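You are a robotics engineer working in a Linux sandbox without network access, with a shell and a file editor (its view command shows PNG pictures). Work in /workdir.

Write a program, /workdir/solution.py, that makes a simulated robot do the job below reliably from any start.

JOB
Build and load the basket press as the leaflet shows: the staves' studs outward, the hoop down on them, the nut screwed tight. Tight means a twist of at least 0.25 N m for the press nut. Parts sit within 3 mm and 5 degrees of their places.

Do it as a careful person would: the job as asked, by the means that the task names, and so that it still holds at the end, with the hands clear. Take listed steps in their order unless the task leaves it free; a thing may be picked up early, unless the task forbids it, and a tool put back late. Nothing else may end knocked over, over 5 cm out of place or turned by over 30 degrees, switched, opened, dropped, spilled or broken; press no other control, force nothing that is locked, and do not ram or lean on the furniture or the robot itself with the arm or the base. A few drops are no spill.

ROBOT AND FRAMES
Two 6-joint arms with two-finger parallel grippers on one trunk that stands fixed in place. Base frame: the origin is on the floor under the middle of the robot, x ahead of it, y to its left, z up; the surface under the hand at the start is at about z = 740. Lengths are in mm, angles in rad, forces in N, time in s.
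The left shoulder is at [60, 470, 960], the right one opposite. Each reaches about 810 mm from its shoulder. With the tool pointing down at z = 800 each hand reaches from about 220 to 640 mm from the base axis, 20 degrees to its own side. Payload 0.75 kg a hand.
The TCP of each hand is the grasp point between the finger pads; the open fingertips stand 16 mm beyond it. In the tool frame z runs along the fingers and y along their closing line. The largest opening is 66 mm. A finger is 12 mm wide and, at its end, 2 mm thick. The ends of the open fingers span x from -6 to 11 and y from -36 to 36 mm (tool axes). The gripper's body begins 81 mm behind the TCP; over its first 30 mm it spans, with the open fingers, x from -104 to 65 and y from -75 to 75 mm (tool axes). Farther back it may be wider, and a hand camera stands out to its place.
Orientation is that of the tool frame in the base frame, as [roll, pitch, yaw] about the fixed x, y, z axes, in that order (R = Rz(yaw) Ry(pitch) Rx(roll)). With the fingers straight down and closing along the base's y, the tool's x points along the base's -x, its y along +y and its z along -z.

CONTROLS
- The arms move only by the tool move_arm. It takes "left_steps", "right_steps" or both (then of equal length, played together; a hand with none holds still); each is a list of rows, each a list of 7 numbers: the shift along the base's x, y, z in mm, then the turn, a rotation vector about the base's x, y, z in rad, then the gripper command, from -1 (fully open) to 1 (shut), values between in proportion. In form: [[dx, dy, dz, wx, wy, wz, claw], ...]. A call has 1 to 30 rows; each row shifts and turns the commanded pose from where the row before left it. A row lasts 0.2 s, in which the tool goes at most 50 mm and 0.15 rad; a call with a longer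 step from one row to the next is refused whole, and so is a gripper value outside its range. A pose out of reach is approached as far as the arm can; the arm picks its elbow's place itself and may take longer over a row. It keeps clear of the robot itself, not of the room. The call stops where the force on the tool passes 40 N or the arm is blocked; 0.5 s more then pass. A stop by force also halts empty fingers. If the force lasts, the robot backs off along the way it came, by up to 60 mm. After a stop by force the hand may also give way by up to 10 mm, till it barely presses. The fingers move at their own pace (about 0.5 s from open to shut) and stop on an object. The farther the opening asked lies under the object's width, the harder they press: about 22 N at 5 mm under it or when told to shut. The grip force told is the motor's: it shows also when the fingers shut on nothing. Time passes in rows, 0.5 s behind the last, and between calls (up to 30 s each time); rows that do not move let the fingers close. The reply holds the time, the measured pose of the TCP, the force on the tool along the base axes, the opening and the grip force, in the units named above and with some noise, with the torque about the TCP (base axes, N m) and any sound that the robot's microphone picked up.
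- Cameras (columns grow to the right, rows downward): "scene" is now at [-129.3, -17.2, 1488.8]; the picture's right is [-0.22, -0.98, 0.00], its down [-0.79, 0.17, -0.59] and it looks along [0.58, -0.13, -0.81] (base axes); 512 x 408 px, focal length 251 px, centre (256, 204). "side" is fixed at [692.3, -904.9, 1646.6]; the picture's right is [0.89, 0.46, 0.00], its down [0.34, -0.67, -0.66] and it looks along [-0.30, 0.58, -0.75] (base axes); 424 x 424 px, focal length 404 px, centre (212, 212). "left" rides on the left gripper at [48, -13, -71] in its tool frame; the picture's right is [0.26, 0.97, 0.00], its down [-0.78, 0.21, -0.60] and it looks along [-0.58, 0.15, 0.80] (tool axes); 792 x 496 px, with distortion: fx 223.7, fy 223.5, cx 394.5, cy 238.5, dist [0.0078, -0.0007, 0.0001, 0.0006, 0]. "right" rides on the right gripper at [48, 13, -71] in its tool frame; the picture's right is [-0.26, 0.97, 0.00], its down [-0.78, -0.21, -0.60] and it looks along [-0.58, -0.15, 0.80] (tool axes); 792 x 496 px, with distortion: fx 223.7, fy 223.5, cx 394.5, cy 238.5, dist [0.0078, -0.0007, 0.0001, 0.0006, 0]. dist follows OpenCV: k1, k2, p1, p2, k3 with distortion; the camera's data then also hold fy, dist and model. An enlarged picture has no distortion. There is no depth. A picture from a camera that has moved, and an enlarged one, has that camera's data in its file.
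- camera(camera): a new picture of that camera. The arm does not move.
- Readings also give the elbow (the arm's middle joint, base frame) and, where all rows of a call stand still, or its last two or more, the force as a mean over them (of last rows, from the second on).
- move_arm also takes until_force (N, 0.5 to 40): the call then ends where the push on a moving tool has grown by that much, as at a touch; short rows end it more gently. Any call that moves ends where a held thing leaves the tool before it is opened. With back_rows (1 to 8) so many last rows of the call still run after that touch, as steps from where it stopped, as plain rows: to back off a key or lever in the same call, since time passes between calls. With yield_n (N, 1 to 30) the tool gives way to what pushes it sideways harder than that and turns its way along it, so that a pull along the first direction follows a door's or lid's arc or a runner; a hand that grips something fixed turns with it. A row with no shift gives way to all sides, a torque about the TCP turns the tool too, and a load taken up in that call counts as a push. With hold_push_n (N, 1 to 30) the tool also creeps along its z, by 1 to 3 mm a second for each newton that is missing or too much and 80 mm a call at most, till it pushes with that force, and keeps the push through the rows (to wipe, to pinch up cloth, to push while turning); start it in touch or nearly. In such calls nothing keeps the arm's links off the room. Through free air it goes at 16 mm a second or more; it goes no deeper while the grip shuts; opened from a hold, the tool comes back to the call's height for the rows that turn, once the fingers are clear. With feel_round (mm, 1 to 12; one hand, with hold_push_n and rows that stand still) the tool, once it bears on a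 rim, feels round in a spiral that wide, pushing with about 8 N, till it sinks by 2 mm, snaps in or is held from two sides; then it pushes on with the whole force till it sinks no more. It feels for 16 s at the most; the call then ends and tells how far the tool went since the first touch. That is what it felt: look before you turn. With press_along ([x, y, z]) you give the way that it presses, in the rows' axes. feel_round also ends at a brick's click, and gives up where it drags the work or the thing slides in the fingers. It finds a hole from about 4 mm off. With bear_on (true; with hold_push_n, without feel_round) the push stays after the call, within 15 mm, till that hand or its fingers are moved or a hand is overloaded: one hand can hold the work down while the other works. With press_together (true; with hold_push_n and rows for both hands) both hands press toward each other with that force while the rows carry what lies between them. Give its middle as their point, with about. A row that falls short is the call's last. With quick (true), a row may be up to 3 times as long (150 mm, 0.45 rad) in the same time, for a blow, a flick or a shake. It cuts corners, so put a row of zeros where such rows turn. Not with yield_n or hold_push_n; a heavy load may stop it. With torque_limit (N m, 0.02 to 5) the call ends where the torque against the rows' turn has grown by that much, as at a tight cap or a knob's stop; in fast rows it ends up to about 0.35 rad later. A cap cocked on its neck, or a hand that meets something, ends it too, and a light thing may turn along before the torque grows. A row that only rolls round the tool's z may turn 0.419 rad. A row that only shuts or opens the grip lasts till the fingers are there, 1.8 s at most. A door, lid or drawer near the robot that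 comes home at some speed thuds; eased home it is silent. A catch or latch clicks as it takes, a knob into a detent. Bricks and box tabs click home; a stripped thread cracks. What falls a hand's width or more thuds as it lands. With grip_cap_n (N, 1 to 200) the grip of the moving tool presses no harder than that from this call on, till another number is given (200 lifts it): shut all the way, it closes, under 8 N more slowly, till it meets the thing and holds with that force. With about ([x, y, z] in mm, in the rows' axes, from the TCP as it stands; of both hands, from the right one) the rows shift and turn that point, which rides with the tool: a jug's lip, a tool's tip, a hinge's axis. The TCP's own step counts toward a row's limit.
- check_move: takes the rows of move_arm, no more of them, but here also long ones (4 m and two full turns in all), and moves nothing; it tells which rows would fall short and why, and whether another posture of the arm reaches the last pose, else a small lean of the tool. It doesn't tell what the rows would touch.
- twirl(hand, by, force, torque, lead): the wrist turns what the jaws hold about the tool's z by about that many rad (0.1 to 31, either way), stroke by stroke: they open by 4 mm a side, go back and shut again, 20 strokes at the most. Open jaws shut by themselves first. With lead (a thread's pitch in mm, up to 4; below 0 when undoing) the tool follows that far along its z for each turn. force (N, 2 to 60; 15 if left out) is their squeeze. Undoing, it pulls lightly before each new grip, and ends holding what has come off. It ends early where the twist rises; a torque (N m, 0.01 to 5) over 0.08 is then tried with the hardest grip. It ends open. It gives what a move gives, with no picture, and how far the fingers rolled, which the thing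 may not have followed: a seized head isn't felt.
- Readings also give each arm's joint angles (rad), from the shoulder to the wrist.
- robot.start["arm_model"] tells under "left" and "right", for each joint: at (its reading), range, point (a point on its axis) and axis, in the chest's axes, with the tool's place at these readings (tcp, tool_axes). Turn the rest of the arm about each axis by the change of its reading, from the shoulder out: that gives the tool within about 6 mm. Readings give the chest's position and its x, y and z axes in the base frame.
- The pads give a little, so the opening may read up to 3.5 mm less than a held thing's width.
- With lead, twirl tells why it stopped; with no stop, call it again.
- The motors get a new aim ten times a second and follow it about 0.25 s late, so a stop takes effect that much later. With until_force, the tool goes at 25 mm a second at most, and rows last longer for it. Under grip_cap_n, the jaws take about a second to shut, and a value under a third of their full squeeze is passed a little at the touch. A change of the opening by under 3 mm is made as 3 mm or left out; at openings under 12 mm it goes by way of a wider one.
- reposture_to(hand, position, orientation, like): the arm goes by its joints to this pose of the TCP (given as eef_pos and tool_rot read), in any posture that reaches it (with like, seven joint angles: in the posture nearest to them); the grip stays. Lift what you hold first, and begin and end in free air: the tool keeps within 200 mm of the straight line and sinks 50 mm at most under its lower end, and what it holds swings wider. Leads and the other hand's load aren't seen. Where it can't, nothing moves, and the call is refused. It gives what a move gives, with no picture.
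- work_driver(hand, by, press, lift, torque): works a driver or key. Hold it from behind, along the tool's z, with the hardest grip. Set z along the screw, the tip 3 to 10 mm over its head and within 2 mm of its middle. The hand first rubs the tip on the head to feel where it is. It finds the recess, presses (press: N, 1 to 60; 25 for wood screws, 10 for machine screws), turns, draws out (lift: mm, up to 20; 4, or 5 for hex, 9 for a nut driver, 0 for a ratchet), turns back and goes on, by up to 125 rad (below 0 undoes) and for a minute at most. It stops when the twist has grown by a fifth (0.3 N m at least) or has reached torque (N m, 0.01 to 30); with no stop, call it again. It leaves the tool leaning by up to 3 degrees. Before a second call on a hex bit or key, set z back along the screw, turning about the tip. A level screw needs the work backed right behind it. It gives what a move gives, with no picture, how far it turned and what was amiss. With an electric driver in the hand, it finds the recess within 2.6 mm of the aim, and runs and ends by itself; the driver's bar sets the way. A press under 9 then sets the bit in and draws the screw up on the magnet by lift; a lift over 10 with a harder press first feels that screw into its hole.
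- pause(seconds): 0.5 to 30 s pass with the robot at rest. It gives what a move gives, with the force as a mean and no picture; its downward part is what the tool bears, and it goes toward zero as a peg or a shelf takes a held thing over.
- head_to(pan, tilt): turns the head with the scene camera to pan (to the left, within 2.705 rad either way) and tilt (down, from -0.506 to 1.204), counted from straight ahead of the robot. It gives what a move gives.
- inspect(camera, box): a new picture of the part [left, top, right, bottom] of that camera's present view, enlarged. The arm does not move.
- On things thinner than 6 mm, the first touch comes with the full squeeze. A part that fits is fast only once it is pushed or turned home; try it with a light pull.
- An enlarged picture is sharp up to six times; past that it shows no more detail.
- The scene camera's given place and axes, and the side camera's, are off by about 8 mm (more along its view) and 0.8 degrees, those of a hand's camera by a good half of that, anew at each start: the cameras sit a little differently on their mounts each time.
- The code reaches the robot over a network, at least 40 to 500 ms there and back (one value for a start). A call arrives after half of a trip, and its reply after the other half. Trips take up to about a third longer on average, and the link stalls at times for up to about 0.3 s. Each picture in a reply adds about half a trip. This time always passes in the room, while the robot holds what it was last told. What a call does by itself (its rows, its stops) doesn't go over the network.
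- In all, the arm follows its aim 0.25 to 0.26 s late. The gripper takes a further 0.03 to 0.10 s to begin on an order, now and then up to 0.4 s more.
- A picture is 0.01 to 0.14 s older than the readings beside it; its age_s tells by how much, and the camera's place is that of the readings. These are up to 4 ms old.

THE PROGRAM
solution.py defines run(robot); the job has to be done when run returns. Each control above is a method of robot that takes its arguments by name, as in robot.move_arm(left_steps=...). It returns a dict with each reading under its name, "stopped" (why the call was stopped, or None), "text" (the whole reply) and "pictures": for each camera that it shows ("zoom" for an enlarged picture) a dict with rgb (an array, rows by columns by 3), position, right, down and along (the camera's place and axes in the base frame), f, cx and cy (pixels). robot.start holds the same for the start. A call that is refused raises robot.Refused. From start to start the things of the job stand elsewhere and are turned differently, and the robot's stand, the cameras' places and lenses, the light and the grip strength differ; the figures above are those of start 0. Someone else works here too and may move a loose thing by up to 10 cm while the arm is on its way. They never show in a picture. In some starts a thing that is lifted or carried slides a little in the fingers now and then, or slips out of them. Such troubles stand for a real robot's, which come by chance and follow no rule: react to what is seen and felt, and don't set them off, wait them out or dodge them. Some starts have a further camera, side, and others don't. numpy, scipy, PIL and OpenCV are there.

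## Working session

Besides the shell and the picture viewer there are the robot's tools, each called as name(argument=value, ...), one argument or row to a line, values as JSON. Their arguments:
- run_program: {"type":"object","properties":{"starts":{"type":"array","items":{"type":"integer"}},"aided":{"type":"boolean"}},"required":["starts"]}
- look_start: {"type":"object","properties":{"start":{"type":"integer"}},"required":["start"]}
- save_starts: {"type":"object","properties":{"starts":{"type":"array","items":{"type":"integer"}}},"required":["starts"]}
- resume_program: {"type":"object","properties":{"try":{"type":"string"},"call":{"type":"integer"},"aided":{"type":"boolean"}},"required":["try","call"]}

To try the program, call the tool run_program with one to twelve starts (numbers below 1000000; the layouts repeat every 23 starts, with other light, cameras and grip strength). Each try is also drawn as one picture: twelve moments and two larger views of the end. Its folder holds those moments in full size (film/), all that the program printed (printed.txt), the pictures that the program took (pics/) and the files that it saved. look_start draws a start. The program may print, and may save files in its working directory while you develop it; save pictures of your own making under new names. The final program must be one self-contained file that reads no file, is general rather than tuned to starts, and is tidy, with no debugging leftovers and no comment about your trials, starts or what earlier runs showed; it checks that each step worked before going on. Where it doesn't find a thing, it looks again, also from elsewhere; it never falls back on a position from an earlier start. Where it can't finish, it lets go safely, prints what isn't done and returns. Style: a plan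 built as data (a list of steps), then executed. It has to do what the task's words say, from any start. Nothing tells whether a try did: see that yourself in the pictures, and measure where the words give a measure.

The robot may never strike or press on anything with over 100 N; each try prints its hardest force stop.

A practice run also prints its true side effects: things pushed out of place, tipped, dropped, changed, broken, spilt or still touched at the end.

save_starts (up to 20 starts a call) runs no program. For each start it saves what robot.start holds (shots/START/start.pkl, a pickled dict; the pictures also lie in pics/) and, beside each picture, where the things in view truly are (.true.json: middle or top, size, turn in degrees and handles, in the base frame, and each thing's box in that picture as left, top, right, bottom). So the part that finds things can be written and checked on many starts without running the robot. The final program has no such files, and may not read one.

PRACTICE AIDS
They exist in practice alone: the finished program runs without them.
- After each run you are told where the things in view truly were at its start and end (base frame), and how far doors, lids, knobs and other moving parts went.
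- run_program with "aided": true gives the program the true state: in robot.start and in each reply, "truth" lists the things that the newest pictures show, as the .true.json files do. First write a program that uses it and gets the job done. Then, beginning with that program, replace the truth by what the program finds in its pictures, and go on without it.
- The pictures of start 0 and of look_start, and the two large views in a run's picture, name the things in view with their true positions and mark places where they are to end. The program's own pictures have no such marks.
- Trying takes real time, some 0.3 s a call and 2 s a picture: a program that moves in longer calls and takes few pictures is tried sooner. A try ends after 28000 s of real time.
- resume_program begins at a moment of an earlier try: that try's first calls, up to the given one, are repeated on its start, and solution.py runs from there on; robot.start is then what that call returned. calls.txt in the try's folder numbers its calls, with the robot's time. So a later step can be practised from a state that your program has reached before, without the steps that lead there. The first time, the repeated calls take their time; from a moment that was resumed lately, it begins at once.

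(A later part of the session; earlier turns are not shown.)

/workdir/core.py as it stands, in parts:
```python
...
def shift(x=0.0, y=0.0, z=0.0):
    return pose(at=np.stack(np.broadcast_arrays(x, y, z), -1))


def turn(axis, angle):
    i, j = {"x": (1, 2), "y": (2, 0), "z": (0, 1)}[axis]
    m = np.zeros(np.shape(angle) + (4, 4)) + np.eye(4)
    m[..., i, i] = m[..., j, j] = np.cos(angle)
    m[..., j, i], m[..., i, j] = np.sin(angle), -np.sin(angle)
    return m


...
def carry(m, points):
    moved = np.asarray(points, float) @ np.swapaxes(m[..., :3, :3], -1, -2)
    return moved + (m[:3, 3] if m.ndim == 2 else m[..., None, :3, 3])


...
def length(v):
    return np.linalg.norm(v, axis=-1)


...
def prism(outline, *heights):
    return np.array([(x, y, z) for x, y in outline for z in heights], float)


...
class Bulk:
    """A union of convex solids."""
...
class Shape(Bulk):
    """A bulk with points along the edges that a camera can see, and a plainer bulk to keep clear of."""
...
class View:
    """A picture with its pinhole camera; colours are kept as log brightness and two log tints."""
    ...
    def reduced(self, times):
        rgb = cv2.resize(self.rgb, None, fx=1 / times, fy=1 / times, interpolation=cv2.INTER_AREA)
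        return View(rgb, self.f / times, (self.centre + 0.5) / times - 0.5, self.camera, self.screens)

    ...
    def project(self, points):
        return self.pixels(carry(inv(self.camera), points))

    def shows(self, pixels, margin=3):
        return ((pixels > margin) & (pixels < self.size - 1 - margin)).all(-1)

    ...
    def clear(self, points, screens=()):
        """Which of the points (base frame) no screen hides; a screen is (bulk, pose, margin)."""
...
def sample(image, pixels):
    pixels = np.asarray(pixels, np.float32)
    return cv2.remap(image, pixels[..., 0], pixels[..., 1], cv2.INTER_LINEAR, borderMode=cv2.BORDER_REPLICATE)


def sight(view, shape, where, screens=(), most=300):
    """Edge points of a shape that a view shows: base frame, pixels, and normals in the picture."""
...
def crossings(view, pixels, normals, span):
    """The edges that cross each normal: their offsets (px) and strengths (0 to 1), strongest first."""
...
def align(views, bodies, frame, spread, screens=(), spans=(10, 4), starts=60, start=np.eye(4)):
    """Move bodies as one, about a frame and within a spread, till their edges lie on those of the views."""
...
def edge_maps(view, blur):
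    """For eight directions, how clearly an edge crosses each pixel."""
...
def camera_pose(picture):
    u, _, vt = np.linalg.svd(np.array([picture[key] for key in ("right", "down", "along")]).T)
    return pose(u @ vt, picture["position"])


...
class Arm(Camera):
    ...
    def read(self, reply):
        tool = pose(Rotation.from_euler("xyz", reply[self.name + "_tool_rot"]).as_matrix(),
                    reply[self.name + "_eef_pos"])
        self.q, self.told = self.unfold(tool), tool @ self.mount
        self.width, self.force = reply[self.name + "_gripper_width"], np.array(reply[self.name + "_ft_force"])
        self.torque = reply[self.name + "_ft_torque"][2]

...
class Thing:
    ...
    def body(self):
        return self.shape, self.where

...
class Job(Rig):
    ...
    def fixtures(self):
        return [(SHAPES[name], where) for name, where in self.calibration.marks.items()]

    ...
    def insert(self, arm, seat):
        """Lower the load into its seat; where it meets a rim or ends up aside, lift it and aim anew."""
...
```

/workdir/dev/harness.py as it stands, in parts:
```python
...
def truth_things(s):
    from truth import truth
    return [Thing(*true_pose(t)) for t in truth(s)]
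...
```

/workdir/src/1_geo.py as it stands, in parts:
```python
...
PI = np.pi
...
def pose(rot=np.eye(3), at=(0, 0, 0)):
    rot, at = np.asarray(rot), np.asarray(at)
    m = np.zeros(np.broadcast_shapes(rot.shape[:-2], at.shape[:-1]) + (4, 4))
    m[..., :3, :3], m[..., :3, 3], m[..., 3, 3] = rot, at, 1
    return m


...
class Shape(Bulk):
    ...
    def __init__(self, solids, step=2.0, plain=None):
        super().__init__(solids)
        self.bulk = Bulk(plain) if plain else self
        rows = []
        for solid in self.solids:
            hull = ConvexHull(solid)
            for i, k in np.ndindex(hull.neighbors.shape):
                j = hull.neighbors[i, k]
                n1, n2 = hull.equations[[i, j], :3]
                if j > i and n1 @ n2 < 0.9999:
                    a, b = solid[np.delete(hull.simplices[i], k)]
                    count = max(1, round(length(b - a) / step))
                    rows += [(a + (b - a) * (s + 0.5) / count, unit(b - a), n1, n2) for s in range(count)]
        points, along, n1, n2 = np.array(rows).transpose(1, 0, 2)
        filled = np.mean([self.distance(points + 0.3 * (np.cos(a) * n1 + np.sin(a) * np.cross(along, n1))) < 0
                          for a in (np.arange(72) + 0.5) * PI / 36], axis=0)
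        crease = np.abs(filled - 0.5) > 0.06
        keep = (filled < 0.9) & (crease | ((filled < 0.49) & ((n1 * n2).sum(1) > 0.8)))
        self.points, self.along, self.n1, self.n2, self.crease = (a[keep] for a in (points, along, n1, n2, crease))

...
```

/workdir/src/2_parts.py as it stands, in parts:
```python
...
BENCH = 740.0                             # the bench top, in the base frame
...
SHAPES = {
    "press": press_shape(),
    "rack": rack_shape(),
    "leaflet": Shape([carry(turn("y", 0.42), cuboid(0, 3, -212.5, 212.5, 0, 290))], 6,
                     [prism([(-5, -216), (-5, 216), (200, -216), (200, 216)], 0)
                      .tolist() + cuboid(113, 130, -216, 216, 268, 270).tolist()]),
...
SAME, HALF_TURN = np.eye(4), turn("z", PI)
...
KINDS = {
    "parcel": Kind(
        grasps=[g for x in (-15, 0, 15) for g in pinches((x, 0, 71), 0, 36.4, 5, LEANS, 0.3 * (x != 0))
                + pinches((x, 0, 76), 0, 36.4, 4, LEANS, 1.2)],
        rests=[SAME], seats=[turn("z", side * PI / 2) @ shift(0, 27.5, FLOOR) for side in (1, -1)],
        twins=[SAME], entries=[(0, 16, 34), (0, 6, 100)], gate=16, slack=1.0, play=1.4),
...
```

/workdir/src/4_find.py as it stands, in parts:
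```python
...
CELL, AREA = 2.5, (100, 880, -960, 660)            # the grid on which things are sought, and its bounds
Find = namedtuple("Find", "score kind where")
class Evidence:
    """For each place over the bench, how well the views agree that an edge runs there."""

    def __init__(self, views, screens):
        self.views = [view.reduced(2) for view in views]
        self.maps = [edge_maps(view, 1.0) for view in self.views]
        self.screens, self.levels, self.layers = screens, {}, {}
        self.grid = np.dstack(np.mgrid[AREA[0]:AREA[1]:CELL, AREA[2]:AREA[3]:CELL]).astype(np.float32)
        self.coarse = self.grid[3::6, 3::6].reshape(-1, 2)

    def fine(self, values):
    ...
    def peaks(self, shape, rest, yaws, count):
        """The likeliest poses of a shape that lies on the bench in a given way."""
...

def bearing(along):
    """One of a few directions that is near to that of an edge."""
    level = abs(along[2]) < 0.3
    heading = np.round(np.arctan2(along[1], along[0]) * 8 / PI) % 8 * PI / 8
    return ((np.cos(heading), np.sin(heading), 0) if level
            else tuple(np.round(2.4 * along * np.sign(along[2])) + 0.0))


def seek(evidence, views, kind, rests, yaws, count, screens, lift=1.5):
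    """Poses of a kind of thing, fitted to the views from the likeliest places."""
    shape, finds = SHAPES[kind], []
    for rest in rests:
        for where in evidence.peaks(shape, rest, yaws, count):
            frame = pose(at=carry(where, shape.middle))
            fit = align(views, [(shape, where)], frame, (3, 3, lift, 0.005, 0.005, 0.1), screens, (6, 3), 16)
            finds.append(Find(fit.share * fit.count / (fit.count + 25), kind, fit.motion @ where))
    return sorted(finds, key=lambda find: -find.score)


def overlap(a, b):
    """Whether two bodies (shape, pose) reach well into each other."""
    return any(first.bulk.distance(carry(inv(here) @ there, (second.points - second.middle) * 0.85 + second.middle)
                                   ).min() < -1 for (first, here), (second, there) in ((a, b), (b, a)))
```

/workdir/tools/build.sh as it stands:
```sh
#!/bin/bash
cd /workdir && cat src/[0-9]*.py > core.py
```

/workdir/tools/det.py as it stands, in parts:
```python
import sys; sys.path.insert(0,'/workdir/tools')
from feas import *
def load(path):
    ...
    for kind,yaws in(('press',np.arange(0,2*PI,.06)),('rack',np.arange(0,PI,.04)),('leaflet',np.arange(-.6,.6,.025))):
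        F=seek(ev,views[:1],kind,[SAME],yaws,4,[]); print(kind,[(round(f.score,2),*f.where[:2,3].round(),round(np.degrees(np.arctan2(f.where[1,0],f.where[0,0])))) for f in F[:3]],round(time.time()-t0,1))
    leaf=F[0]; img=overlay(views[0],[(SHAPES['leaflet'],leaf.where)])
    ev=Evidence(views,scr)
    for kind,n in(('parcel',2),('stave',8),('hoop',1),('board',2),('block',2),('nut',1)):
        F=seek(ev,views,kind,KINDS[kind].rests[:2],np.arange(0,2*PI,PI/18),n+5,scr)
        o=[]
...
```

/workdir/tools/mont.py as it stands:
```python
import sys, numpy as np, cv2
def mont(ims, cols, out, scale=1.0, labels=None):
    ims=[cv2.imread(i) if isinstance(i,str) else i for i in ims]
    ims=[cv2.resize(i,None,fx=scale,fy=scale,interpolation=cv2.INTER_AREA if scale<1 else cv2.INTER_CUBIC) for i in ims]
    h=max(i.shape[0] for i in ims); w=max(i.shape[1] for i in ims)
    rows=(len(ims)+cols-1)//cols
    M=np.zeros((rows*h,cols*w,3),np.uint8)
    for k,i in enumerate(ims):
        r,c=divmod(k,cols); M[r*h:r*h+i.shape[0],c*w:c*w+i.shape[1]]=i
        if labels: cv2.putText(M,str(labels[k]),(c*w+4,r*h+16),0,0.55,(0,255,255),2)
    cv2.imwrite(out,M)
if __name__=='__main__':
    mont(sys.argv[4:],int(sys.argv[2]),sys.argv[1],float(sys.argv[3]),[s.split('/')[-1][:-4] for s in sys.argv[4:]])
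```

```bash
cd /workdir; python3 - <<'E'
import sys,pickle; sys.path[:0]=['dev','tools']
from harness import *
from mont import mont
ims=[]
for s in range(23):
    d=pickle.load(open(f'shots/{s}/start.pkl','rb')); p=d['pictures']['scene']
    v=View(p['rgb'],p['f'],(p['cx']-.5,p['cy']-.5),camera_pose(p))
    X,Y=np.meshgrid(np.arange(960,130,-3.6),np.arange(750,-1000,-3.6),indexing='ij')
    px=v.project(np.dstack([X,Y,np.full(X.shape,760.)]))
    im=sample(p['rgb'],px)[...,::-1].astype(float); im=np.clip(im*np.clip(125/np.median(im[...,1]),1,3),0,255).astype(np.uint8)
    ims.append(im.copy())
mont(ims,4,'/tmp/all.png',1.0,list(range(23)))
E
```

```text
(no output)
```

View /tmp/all.png

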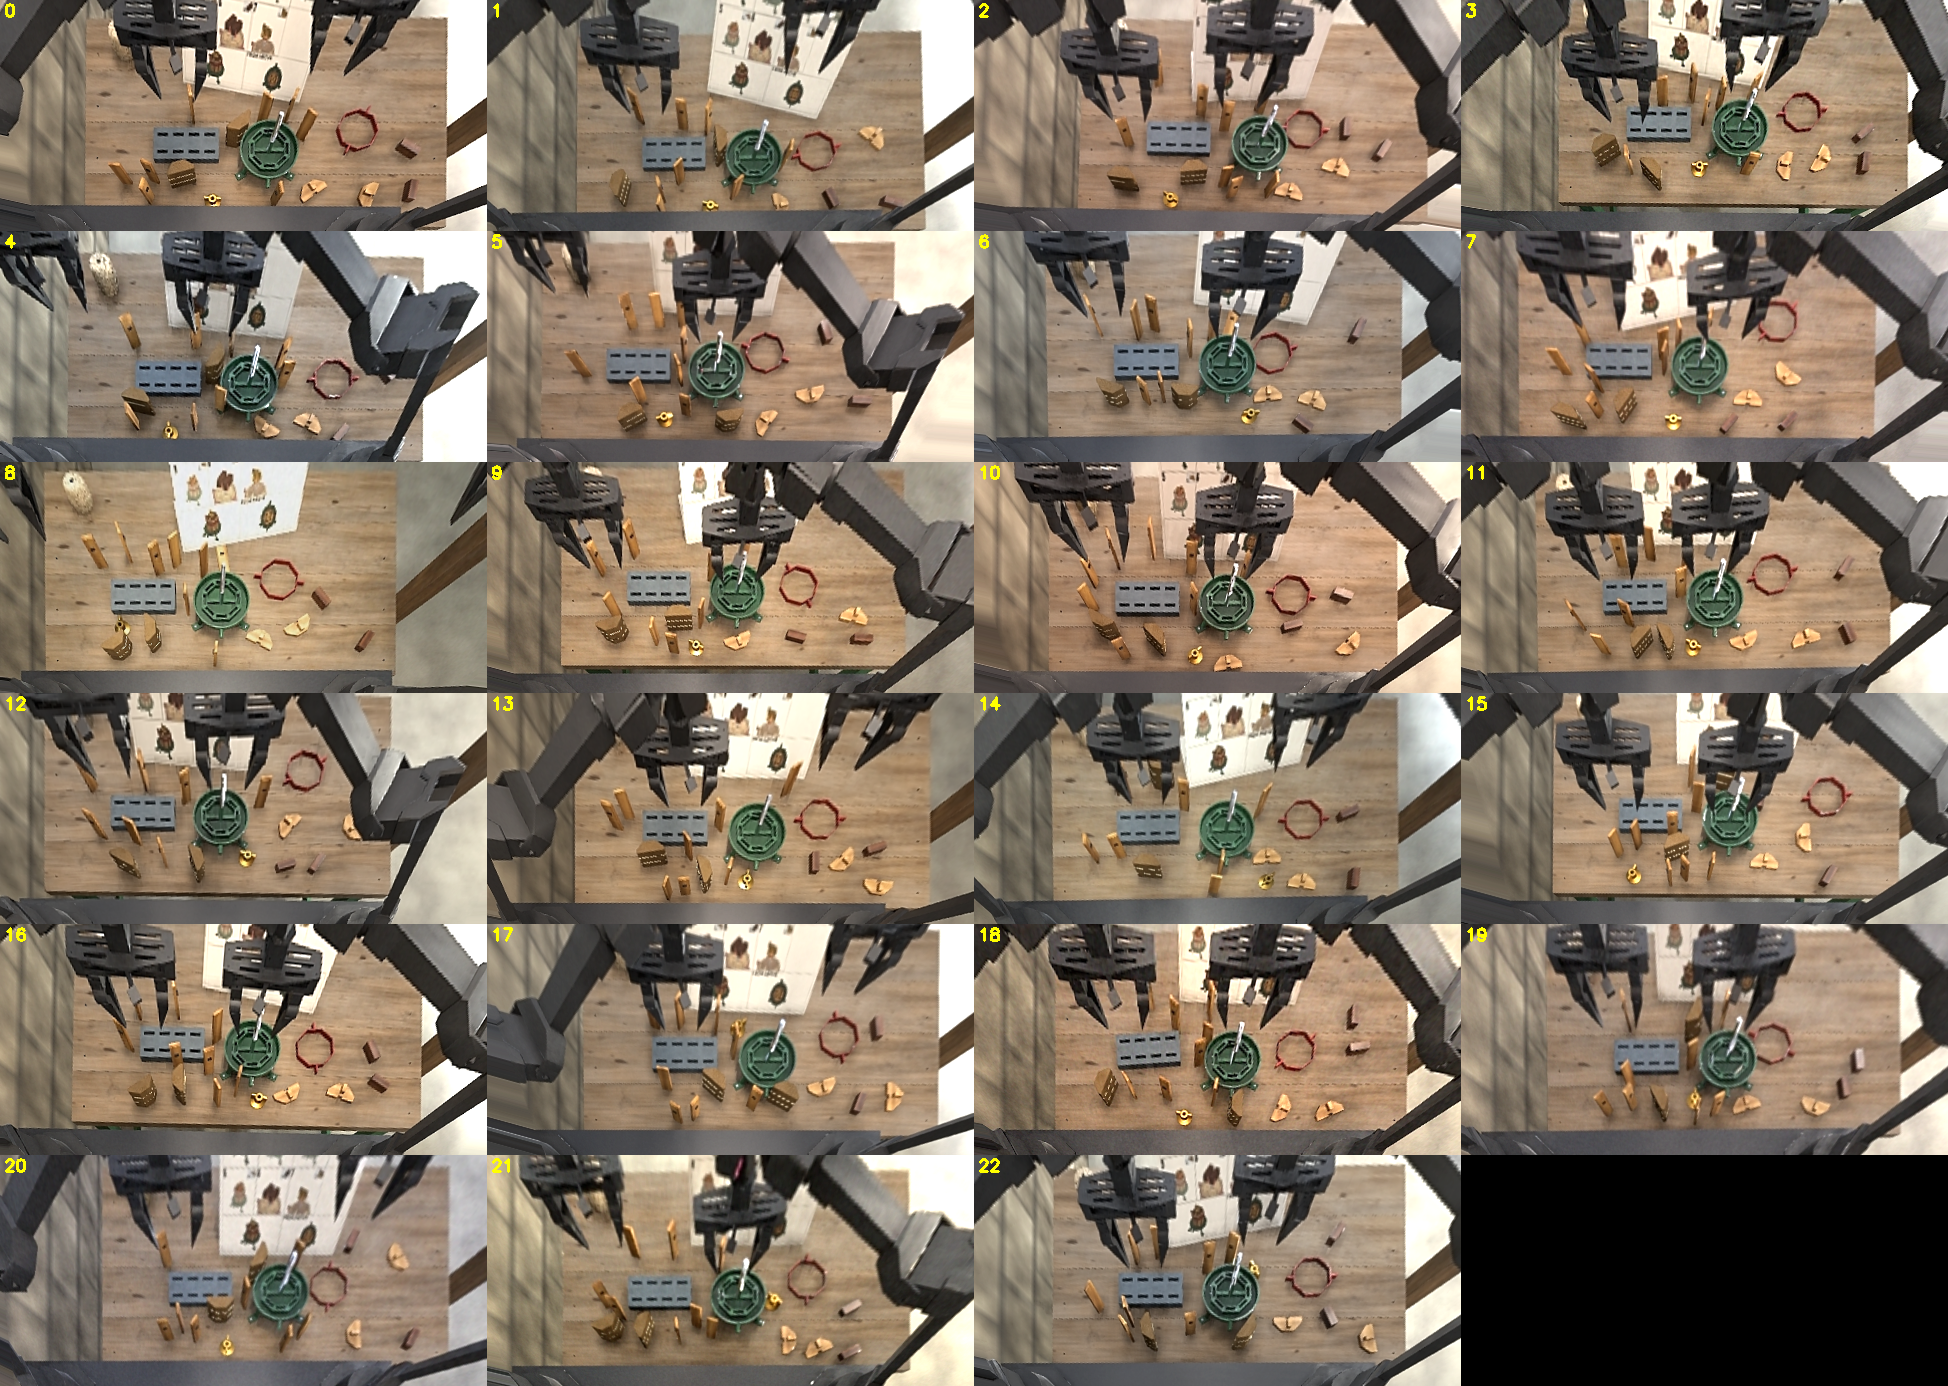

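```bash
cd /workdir; export OMP_NUM_THREADS=1; cat > /tmp/col.py <<'E'
import sys; sys.path.insert(0,'/workdir/tools')
from det import *
def inner(shape):
    rng=np.random.default_rng(0); vol=np.array([ConvexHull(s).volume for s in shape.solids])
    return np.array([rng.dirichlet(np.full(len(shape.solids[k]),.5))@shape.solids[k] for k in rng.choice(len(vol),60,p=vol/vol.sum())])
def tint(views,points,scr):
    o=[]
    for v in views:
        px=v.project(points); ok=v.shows(px)&v.clear(points,scr)
        if ok.sum()>10: o.append(np.median(sample(v.colour,px[ok][None])[0],0)-v.base)
    return np.array(o)
for path in sys.argv[1:]:
    job,views,lay=load(path); T=truth_things(lay)
    scr=[(s.bulk,w,2) for s,w in job.fixtures()]
    G=prism(np.mgrid[200:620:12,-600:300:12].reshape(2,-1).T,BENCH)
    for v in views:
        px=v.project(G); ok=v.shows(px)&v.clear(G,scr); v.base=np.median(sample(v.colour,px[ok][None])[0],0) if ok.any() else 0
    print(lay,'base',[v.base.round(2) for v in views[:3]])
    for kind in KINDS:
        o=[tint(views,carry(shift(3,1)@t.where,inner(t.shape)),scr) for t in T if t.kind==kind]
        print('  ',kind,' '.join(str(np.median(x,0).round(2)).replace(' ',',').replace(',,',',') for x in o[:4]),'sd',np.mean([x.std(0) for x in o],0))
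E
python3 /tmp/col.py runs/010_start{0,5,8,21}/survey.pkl
```

```text
0 base [array([4.66, 0.41, 0.03], dtype=float32), array([4.67, 0.41, 0.03], dtype=float32), array([4.75, 0.41, 0.02], dtype=float32)]
   parcel [-0.08,0.23,0.08] [-0.11,0.26,0.1,] sd [0.31 0.03 0.01]
   stave [-0.4,,0.35,0.12] [0.03,0.37,0.13] [-0.02,0.41,0.11] [0.1,0.35,0.11] sd [0.18 0.04 0.02]
   hoop [-0.74,0.38,-0.61] sd [0.19 0.11 0.05]
   board [0.17,0.19,0.07] [0.24,0.24,0.08] sd [0.03 0.01 0.  ]
   block [-0.37,0.05,-0.13] [-0.65,0.11,-0.13] sd [0.32 0.13 0.01]
   nut [-0.74,0.39,0.13] sd [0.26 0.25 0.17]
5 base [array([4.72, 0.38, 0.  ], dtype=float32), array([4.75, 0.3 , 0.  ], dtype=float32), array([4.85, 0.33, 0.01], dtype=float32)]
   parcel [-0.11,0.22,0.08] [-0.03,0.24,0.09] sd [0.23 0.03 0.01]
   stave [-0.27,0.39,0.12] [0.01,0.41,0.13] [-0.37,0.38,0.12] [-0.28,0.41,0.1,] sd [0.17 0.04 0.01]
   hoop [-0.52,0.35,-0.52] sd [0.29 0.11 0.07]
   board [0.24,0.21,0.07] [0.3,0.2,0.07] sd [0.01 0.01 0.01]
   block [-0.01,-0.1,-0.11] [-0.76,0.07,-0.12] sd [0.13 0.05 0.02]
   nut [-0.72,0.63,0.39] sd [0.09 0.12 0.06]
8 base [array([4.93, 0.42, 0.09], dtype=float32), array([4.93, 0.38, 0.09], dtype=float32), array([5.03, 0.41, 0.1 ], dtype=float32)]
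   parcel [-0.4,,0.26,0.09] [-0.11,0.25,0.1,] sd [0.12 0.02 0.01]
   stave [-0.16,0.37,0.13] [-0.58,0.4,,0.1,] [-0.66,0.51,0.11] [-0.41,0.49,0.13] sd [0.08 0.04 0.02]
   hoop [-0.22,0.25,-0.34] sd [0.04 0.14 0.21]
   board [0.32,0.13,0.05] [0.24,0.24,0.08] sd [0.04 0.06 0.02]
   block [-0.42,0.2,-0.14] [-0.27,0.15,-0.16] sd [0.23 0.06 0.01]
   nut [-0.81,0.55,0.26] sd [0.02 0.18 0.11]
21 base [array([4.39, 0.36, 0.06], dtype=float32), array([4.51, 0.34, 0.06], dtype=float32), array([4.52, 0.35, 0.06], dtype=float32)]
   parcel [-0.11,0.23,0.09] [-0.06,0.23,0.1,] sd [0.11 0.02 0.01]
   stave [0.,,0.36,0.13] [-0.38,0.33,0.08] [-0.45,0.39,0.07] [-0.32,0.34,0.09] sd [0.24 0.07 0.02]
   hoop [-0.38,0.18,-0.3,] sd [0.21 0.08 0.12]
   board [0.27,0.21,0.06] [0.31,0.19,0.04] sd [0.05 0.01 0.01]
   block [-0.08,0.05,-0.12] [-0.15,-0.06,-0.1,] sd [0.2  0.04 0.01]
   nut [0.07,0.59,0.4,] sd [0.46 0.06 0.02]
```

```bash
cd /workdir; export OMP_NUM_THREADS=1; python3 - <<'E'
import re
p='src/4_find.py'; s=open(p).read()
i=s.index('def seek('); j=s.index('def overlap(')
s=s[:i]+s[j:]
s=s.replace('''    def __init__(self, views, screens):
        self.views = [view.reduced(2) for view in views]
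        self.maps = [edge_maps(view, 1.0) for view in self.views]
        self.screens, self.levels, self.layers = screens, {}, {}
        self.grid = np.dstack(np.mgrid[AREA[0]:AREA[1]:CELL, AREA[2]:AREA[3]:CELL]).astype(np.float32)
        self.coarse = self.grid[3::6, 3::6].reshape(-1, 2)
''','''    def __init__(self, views, bodies):
        self.sharp, self.views = views, [view.reduced(2) for view in views]
        self.maps = [edge_maps(view, 1.0) for view in self.views]
        self.screens, self.levels, self.layers = [(shape.bulk, where, 2) for shape, where in bodies], {}, {}
        self.grid = np.dstack(np.mgrid[AREA[0]:AREA[1]:CELL, AREA[2]:AREA[3]:CELL]).astype(np.float32)
        self.coarse = self.grid[3::6, 3::6].reshape(-1, 2)
        wood = prism(np.mgrid[200:620:12, -620:320:12].reshape(2, -1).T, BENCH)
        self.wood = [np.median(np.vstack([self.tints(view, wood), (0.4, 0)]), 0) for view in self.views]

    def tints(self, view, points):
        """The tints at those of the points that a view shows."""
        pixels = view.project(points)
        return sample(view.colour, pixels[None])[0, view.shows(pixels) & view.clear(points, self.screens), 1:]
''')
s=s.replace('''

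def bearing(along):''','''
    def weigh(self, kind, where):
        """Fit a thing from about its pose, and score it by its edges and its tint."""
        shape, tint = SHAPES[kind], np.array(TINTS[kind])
        fit = align(self.sharp, [(shape, where)], pose(at=carry(where, shape.middle)),
                    (3, 3, 2.5, 0.005, 0.005, 0.12), self.screens, (6, 3), 20)
        where, scale = fit.motion @ where, tint * (1, 6)
        seen = np.vstack([self.tints(view, carry(where, shape.inside)) - wood for view, wood in zip(self.views, self.wood)])
        tinted = (seen @ scale > 0.4 * tint @ scale).sum() / (len(seen) + 1)
        return Find(fit.share * fit.count / (fit.count + 25) * min(1, 0.25 + tinted), kind, where)

    def seek(self, kind, rests, yaws, count):
        """Scored poses of a kind of thing, the best first."""
        finds = [self.weigh(kind, where) for rest in rests for where in self.peaks(SHAPES[kind], rest, yaws, count)]
        return sorted(finds, key=lambda find: -find.score)


def bearing(along):''')
open(p,'w').write(s)
p='src/1_geo.py'; s=open(p).read()
s=s.replace('''        rows = []
        for solid in self.solids:
''','''        rng, rows = np.random.default_rng(0), []
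        volumes = np.array([ConvexHull(solid).volume for solid in self.solids])
        self.inside = np.array([rng.dirichlet(np.full(len(self.solids[k]), 0.5)) @ self.solids[k]
                                for k in rng.choice(len(volumes), 60, p=volumes / volumes.sum())])
        for solid in self.solids:
''')
open(p,'w').write(s)
p='src/2_parts.py'; s=open(p).read()
s=s.replace('''}


DOWN =''','''}

# How the two log tints (red over blue, green over both) of each thing differ from the bench's.
TINTS = {"press": (-0.4, 0.5), "rack": (-0.55, 0.0), "leaflet": (-0.3, 0.0), "parcel": (0.24, 0.09),
         "stave": (0.38, 0.11), "hoop": (0.3, -0.45), "board": (0.2, 0.07), "block": (0.05, -0.13), "nut": (0.5, 0.3)}

DOWN =''')
open(p,'w').write(s)
E
tools/build.sh; python3 - <<'E'
s=open('/workdir/tools/det.py').read()
s=s.replace("F=seek(ev,views[:1],kind,[SAME],yaws,4,[])","F=ev.seek(kind,[SAME],yaws,12 if kind=='leaflet' else 4)").replace("ev=Evidence(views,scr)","ev=Evidence(views,job.fixtures()+[(SHAPES['leaflet'],leaf.where)])").replace("F=seek(ev,views,kind,KINDS[kind].rests[:2],np.arange(0,2*PI,PI/18),n+5,scr)","F=ev.seek(kind,KINDS[kind].rests[:2],np.arange(0,2*PI,PI/18),n+5)").replace("[:2,3].round()","[:2,3].round().astype(int).tolist()").replace("round(f.score,2)","round(float(f.score),2)")
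open('/workdir/tools/det.py','w').write(s)
E
python3 tools/det.py runs/010_start{0,5,8,21}/survey.pkl
```

```text
press [(0.78, 383, -198, 0), (0.17, 421, -177, 21), (0.13, 430, -212, -24)] 1.9
rack [(0.79, 433, 82, 90), (0.54, 433, 27, 90), (0.51, 433, 137, 90)] 2.5
leaflet [(0.53, 660, -116, -10), (0.39, 682, -7, -10), (0.38, 645, -222, -9)] 3.5
   parcel 0.70[0] 0.58[0] 0.53? 0.48? 0.39? 0.19?(st) 5.6
   stave 0.75[-0] 0.73[0] 0.73[0] 0.73[-0] 0.71[1] 0.66[0] 0.65[-0] 0.39[-164] 0.34? 0.26? 0.25? 0.23? 8.9
   hoop 0.70[-180] 0.04? 0.03? 0.03?(st) 0.03? 9.5
   board 0.77[0] 0.67[1] 0.34?(bo) 0.10? 0.10? 0.06?(ho) 10.6
   block 0.74[0] 0.70[-179] 0.14?(bl) 0.04? 0.03? 0.00? 11.3
   nut 0.69[2] 0.08? 0.06? 0.05?(bo) 0.04?(bl) 12.6
press [(0.77, 432, -52, 0), (0.2, 457, -69, 119), (0.11, 392, -79, 99)] 1.9
rack [(0.77, 483, 229, 90), (0.52, 483, 174, 90), (0.5, 483, 284, 90)] 2.5
leaflet [(0.2, 389, -106, 0), (0.19, 389, 153, -1), (0.18, 387, -148, 0)] 3.4
   parcel 0.64[-0] 0.53[-1] 0.40?(st) 0.32?(st) 0.24?(st) 0.15?(st) 5.1
   stave 0.72[-1] 0.71[-4] 0.70[177] 0.67[-0] 0.48[19] 0.44? 0.40?(st) 0.38? 0.30?(st) 0.23? 0.20?(pa) 0.20? 8.5
   hoop 0.04? 0.03?(bo) 0.03?(nu) 0.03? 0.02?(pa) 9.0
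   board 0.79[0] 0.70[-0] 0.34?(bo) 0.29?(st) 0.28? 0.19?(st) 10.0
   block 0.71[-180] 0.71[0] 0.10? 0.09? 0.08? 0.08?(st) 10.7
   nut 0.74[179] 0.23? 0.18?(st) 0.15?(st) 0.06? 11.8
press [(0.79, 427, -50, 0), (0.04, 489, -238, -143), (0.04, 845, -100, 40)] 1.9
rack [(0.81, 480, 230, 90), (0.53, 479, 179, 90), (0.52, 480, 285, 90)] 2.5
leaflet [(0.69, 695, -122, 11), (0.21, 464, 166, 0), (0.2, 463, 150, 0)] 3.4
   parcel 0.64[-1] 0.58[0] 0.37?(st) 0.36?(st) 0.28?(st) 0.22?(st) 5.3
   stave 0.83[1] 0.78[0] 0.77[-0] 0.75[-1] 0.75[-0] 0.74[-0] 0.68[11] 0.66[-1] 0.48[16] 0.41?(st) 0.39? 0.39? 8.6
   hoop 0.72[179] 0.05? 0.05? 0.04?(st) 0.04?(st) 9.2
   board 0.65[-0] 0.62[-0] 0.34? 0.27? 0.19?(st) 0.09? 10.2
   block 0.67[180] 0.66[-1] 0.14?(bl) 0.09?(st) 0.09?(st) 0.09?(st) 10.9
   nut 0.66[179] 0.19?(st) 0.10?(st) 0.06?(st) 0.04? 12.1
press [(0.73, 425, -152, 0), (0.18, 464, -134, -106), (0.17, 409, -192, -104)] 1.7
rack [(0.77, 478, 128, 90), (0.55, 477, 73, 90), (0.54, 478, 182, 89)] 2.3
leaflet [(0.6, 672, -200, 0), (0.18, 460, 44, 0), (0.17, 460, 83, 0)] 3.2
   parcel 0.57[-1] 0.55[0] 0.35?(st) 0.34?(st) 0.23?(st) 0.16?(st) 4.8
   stave 0.82[-1] 0.72[1] 0.72[0] 0.69[-1] 0.67[1] 0.66[179] 0.63[-1] 0.51[12] 0.48? 0.35?(st) 0.34?(st) 0.26?(st) 8.0
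   hoop 0.72[-0] 0.04?(nu) 0.04?(pa) 0.03? 0.03? 8.6
   board 0.68[-0] 0.60[-0] 0.23?(bo) 0.23?(bo) 0.11?(st) 0.05?(ho) 9.6
   block 0.64[180] 0.59[179] 0.12?(st) 0.01? 0.00? 0.00? 10.3
   nut 0.72[0] 0.19?(st) 0.05?(bo) 0.04?(ho) 0.03? 11.4
```

```bash
cd /workdir; export OMP_NUM_THREADS=1; cat > /tmp/stud.py <<'E'
import sys; sys.path.insert(0,'/workdir/tools')
from det import *
STUD=Shape(SHAPES['stave'].solids[1:],1.5); SLAB=Bulk(SHAPES['stave'].solids[:1])
END=shift(z=104)@turn('y',PI)
def edge_ev(v,W,scr):
    _,px,n=sight(v,STUD,W,[(SLAB,W,-.15)]+scr)
    if not len(px): return 0,0
    off,st=crossings(v,px,n,3); h=(st*np.exp(-.5*(off/1.3)**2)).max(1)
    return (h-.3).sum(),len(h)
def col_ev(v,W,scr):
    face=carry(W,[(x,9.9,z) for x in(-4,0,4) for z in (69.5,71.5)])
    eye=carry(inv(W),v.camera[:3,3])-(0,5,70); c=eye[1]/length(eye)
    ref=carry(W,[(x,5,z) for x in(-5,0,5) for z in (20,35,50,88)])
    ok=v.shows(v.project(face))&v.clear(face,scr)
    if c<.25 or ok.sum()<4: return None
    a=np.median(sample(v.colour,v.project(face)[None])[0],0); b=np.median(sample(v.colour,v.project(ref)[None])[0],0)
    return (a-b)[:2].round(1).tolist()
for path in sys.argv[1:]:
    job,views,lay=load(path); T=truth_things(lay); ev=Evidence(views,job.fixtures())
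    for t in T:
        if t.kind=='stave':
            scr=[(*o.body(),2) for o in T if o is not t]+ev.screens
            W=align(views,[t.body()],pose(at=carry(t.where,(0,0,52))),(3,3,1,.005,.005,.05),scr,(6,3)).motion@t.where
            print(lay,[tuple(np.sum([edge_ev(v,W@F,scr) for v in views],0).round().astype(int).tolist()) for F in(SAME,HALF_TURN,END,END@HALF_TURN)],
              *[str([np.round(c,1).tolist() for v in views if (c:=col_ev(v,W@F,scr))]).replace(' ','') for F in(SAME,HALF_TURN)])
E
python3 /tmp/stud.py runs/010_start{0,5,8,21}/survey.pkl
```

```text
0 [(35, 91), (1, 17), (-19, 97), (0, 0)] [[-0.6,-0.2]] []
0 [(37, 97), (-7, 45), (-26, 106), (1, 53)] [[-0.9,-0.2],[-0.9,-0.5]] []
0 [(33, 71), (-22, 119), (-12, 71), (-13, 105)] [] [[-0.1,-0.0]]
0 [(29, 88), (-4, 107), (-17, 82), (1, 101)] [[-0.6,-0.3]] []
0 [(20, 53), (-43, 169), (-8, 53), (-32, 122)] [] [[0.0,0.0],[0.1,-0.0],[-0.1,0.8]]
0 [(17, 50), (-49, 206), (-10, 50), (-41, 176)] [] [[0.0,-0.0],[0.1,-0.0],[-0.0,-0.0],[0.1,-0.0]]
0 [(55, 134), (-21, 131), (-10, 129), (-20, 131)] [[-0.1,-0.4]] [[0.0,-0.0]]
0 [(46, 126), (-18, 116), (-18, 126), (-19, 124)] [[-0.8,-0.3]] [[0.0,0.0]]
5 [(35, 98), (-2, 19), (-19, 98), (0, 0)] [[-0.6,-0.4]] []
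5 [(3, 18), (-13, 99), (0, 0), (-36, 148)] [] [[0.1,0.0]]
5 [(41, 119), (-24, 122), (-4, 115), (-13, 122)] [[-0.1,-0.5]] [[-0.0,0.0]]
5 [(0, 0), (-25, 85), (0, 0), (-24, 96)] [] [[0.0,0.0],[0.0,0.0]]
5 [(47, 144), (-12, 57), (-28, 144), (-9, 57)] [[-0.7,-0.4],[-0.3,-0.2]] []
5 [(42, 147), (0, 0), (-41, 147), (0, 0)] [[-0.9,-0.5],[-0.7,-0.6],[-0.8,-0.5]] []
5 [(33, 98), (0, 0), (-28, 98), (0, 0)] [[-0.5,-0.5],[-0.8,-0.5]] []
5 [(0, 0), (-28, 98), (0, 0), (-25, 98)] [] [[0.0,0.0],[0.0,0.0]]
8 [(21, 74), (-10, 81), (0, 72), (0, 61)] [] []
8 [(23, 68), (-18, 147), (-18, 68), (1, 99)] [[-0.1,-0.4]] [[0.3,-0.0]]
8 [(0, 1), (-44, 169), (5, 61), (-46, 169)] [] [[0.1,0.0],[0.0,-0.0],[0.1,0.0]]
8 [(44, 96), (0, 0), (-26, 96), (0, 0)] [[-0.8,-0.5],[-0.8,-0.7]] []
8 [(20, 48), (0, 0), (-28, 96), (0, 0)] [[-0.8,-0.6]] []
8 [(0, 0), (-28, 98), (0, 0), (-27, 98)] [] [[0.0,-0.0],[-0.0,-0.0]]
8 [(47, 100), (0, 0), (-28, 96), (0, 0)] [[-0.9,-0.3],[-0.9,-0.4]] []
8 [(38, 65), (-8, 38), (-11, 114), (-9, 76)] [] []
21 [(20, 48), (-7, 110), (-10, 35), (-3, 110)] [] []
21 [(5, 45), (-24, 99), (-7, 49), (-14, 99)] [] [[0.1,-0.0]]
21 [(14, 50), (-14, 97), (-5, 50), (-13, 107)] [] [[-0.0,0.0],[-0.0,0.0]]
21 [(30, 97), (3, 13), (-7, 97), (0, 0)] [[-0.6,-0.1]] []
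21 [(40, 96), (0, 0), (-10, 69), (0, 0)] [[-0.8,-0.3],[-0.3,-0.2]] []
21 [(24, 98), (-12, 58), (-15, 99), (-11, 58)] [[-0.8,-0.6]] [[0.0,0.0]]
21 [(15, 48), (0, 0), (-19, 72), (0, 0)] [[-0.7,-0.1]] []
21 [(4, 11), (-20, 145), (-1, 11), (-23, 145)] [] [[0.2,-0.1],[0.1,-0.0]]
```

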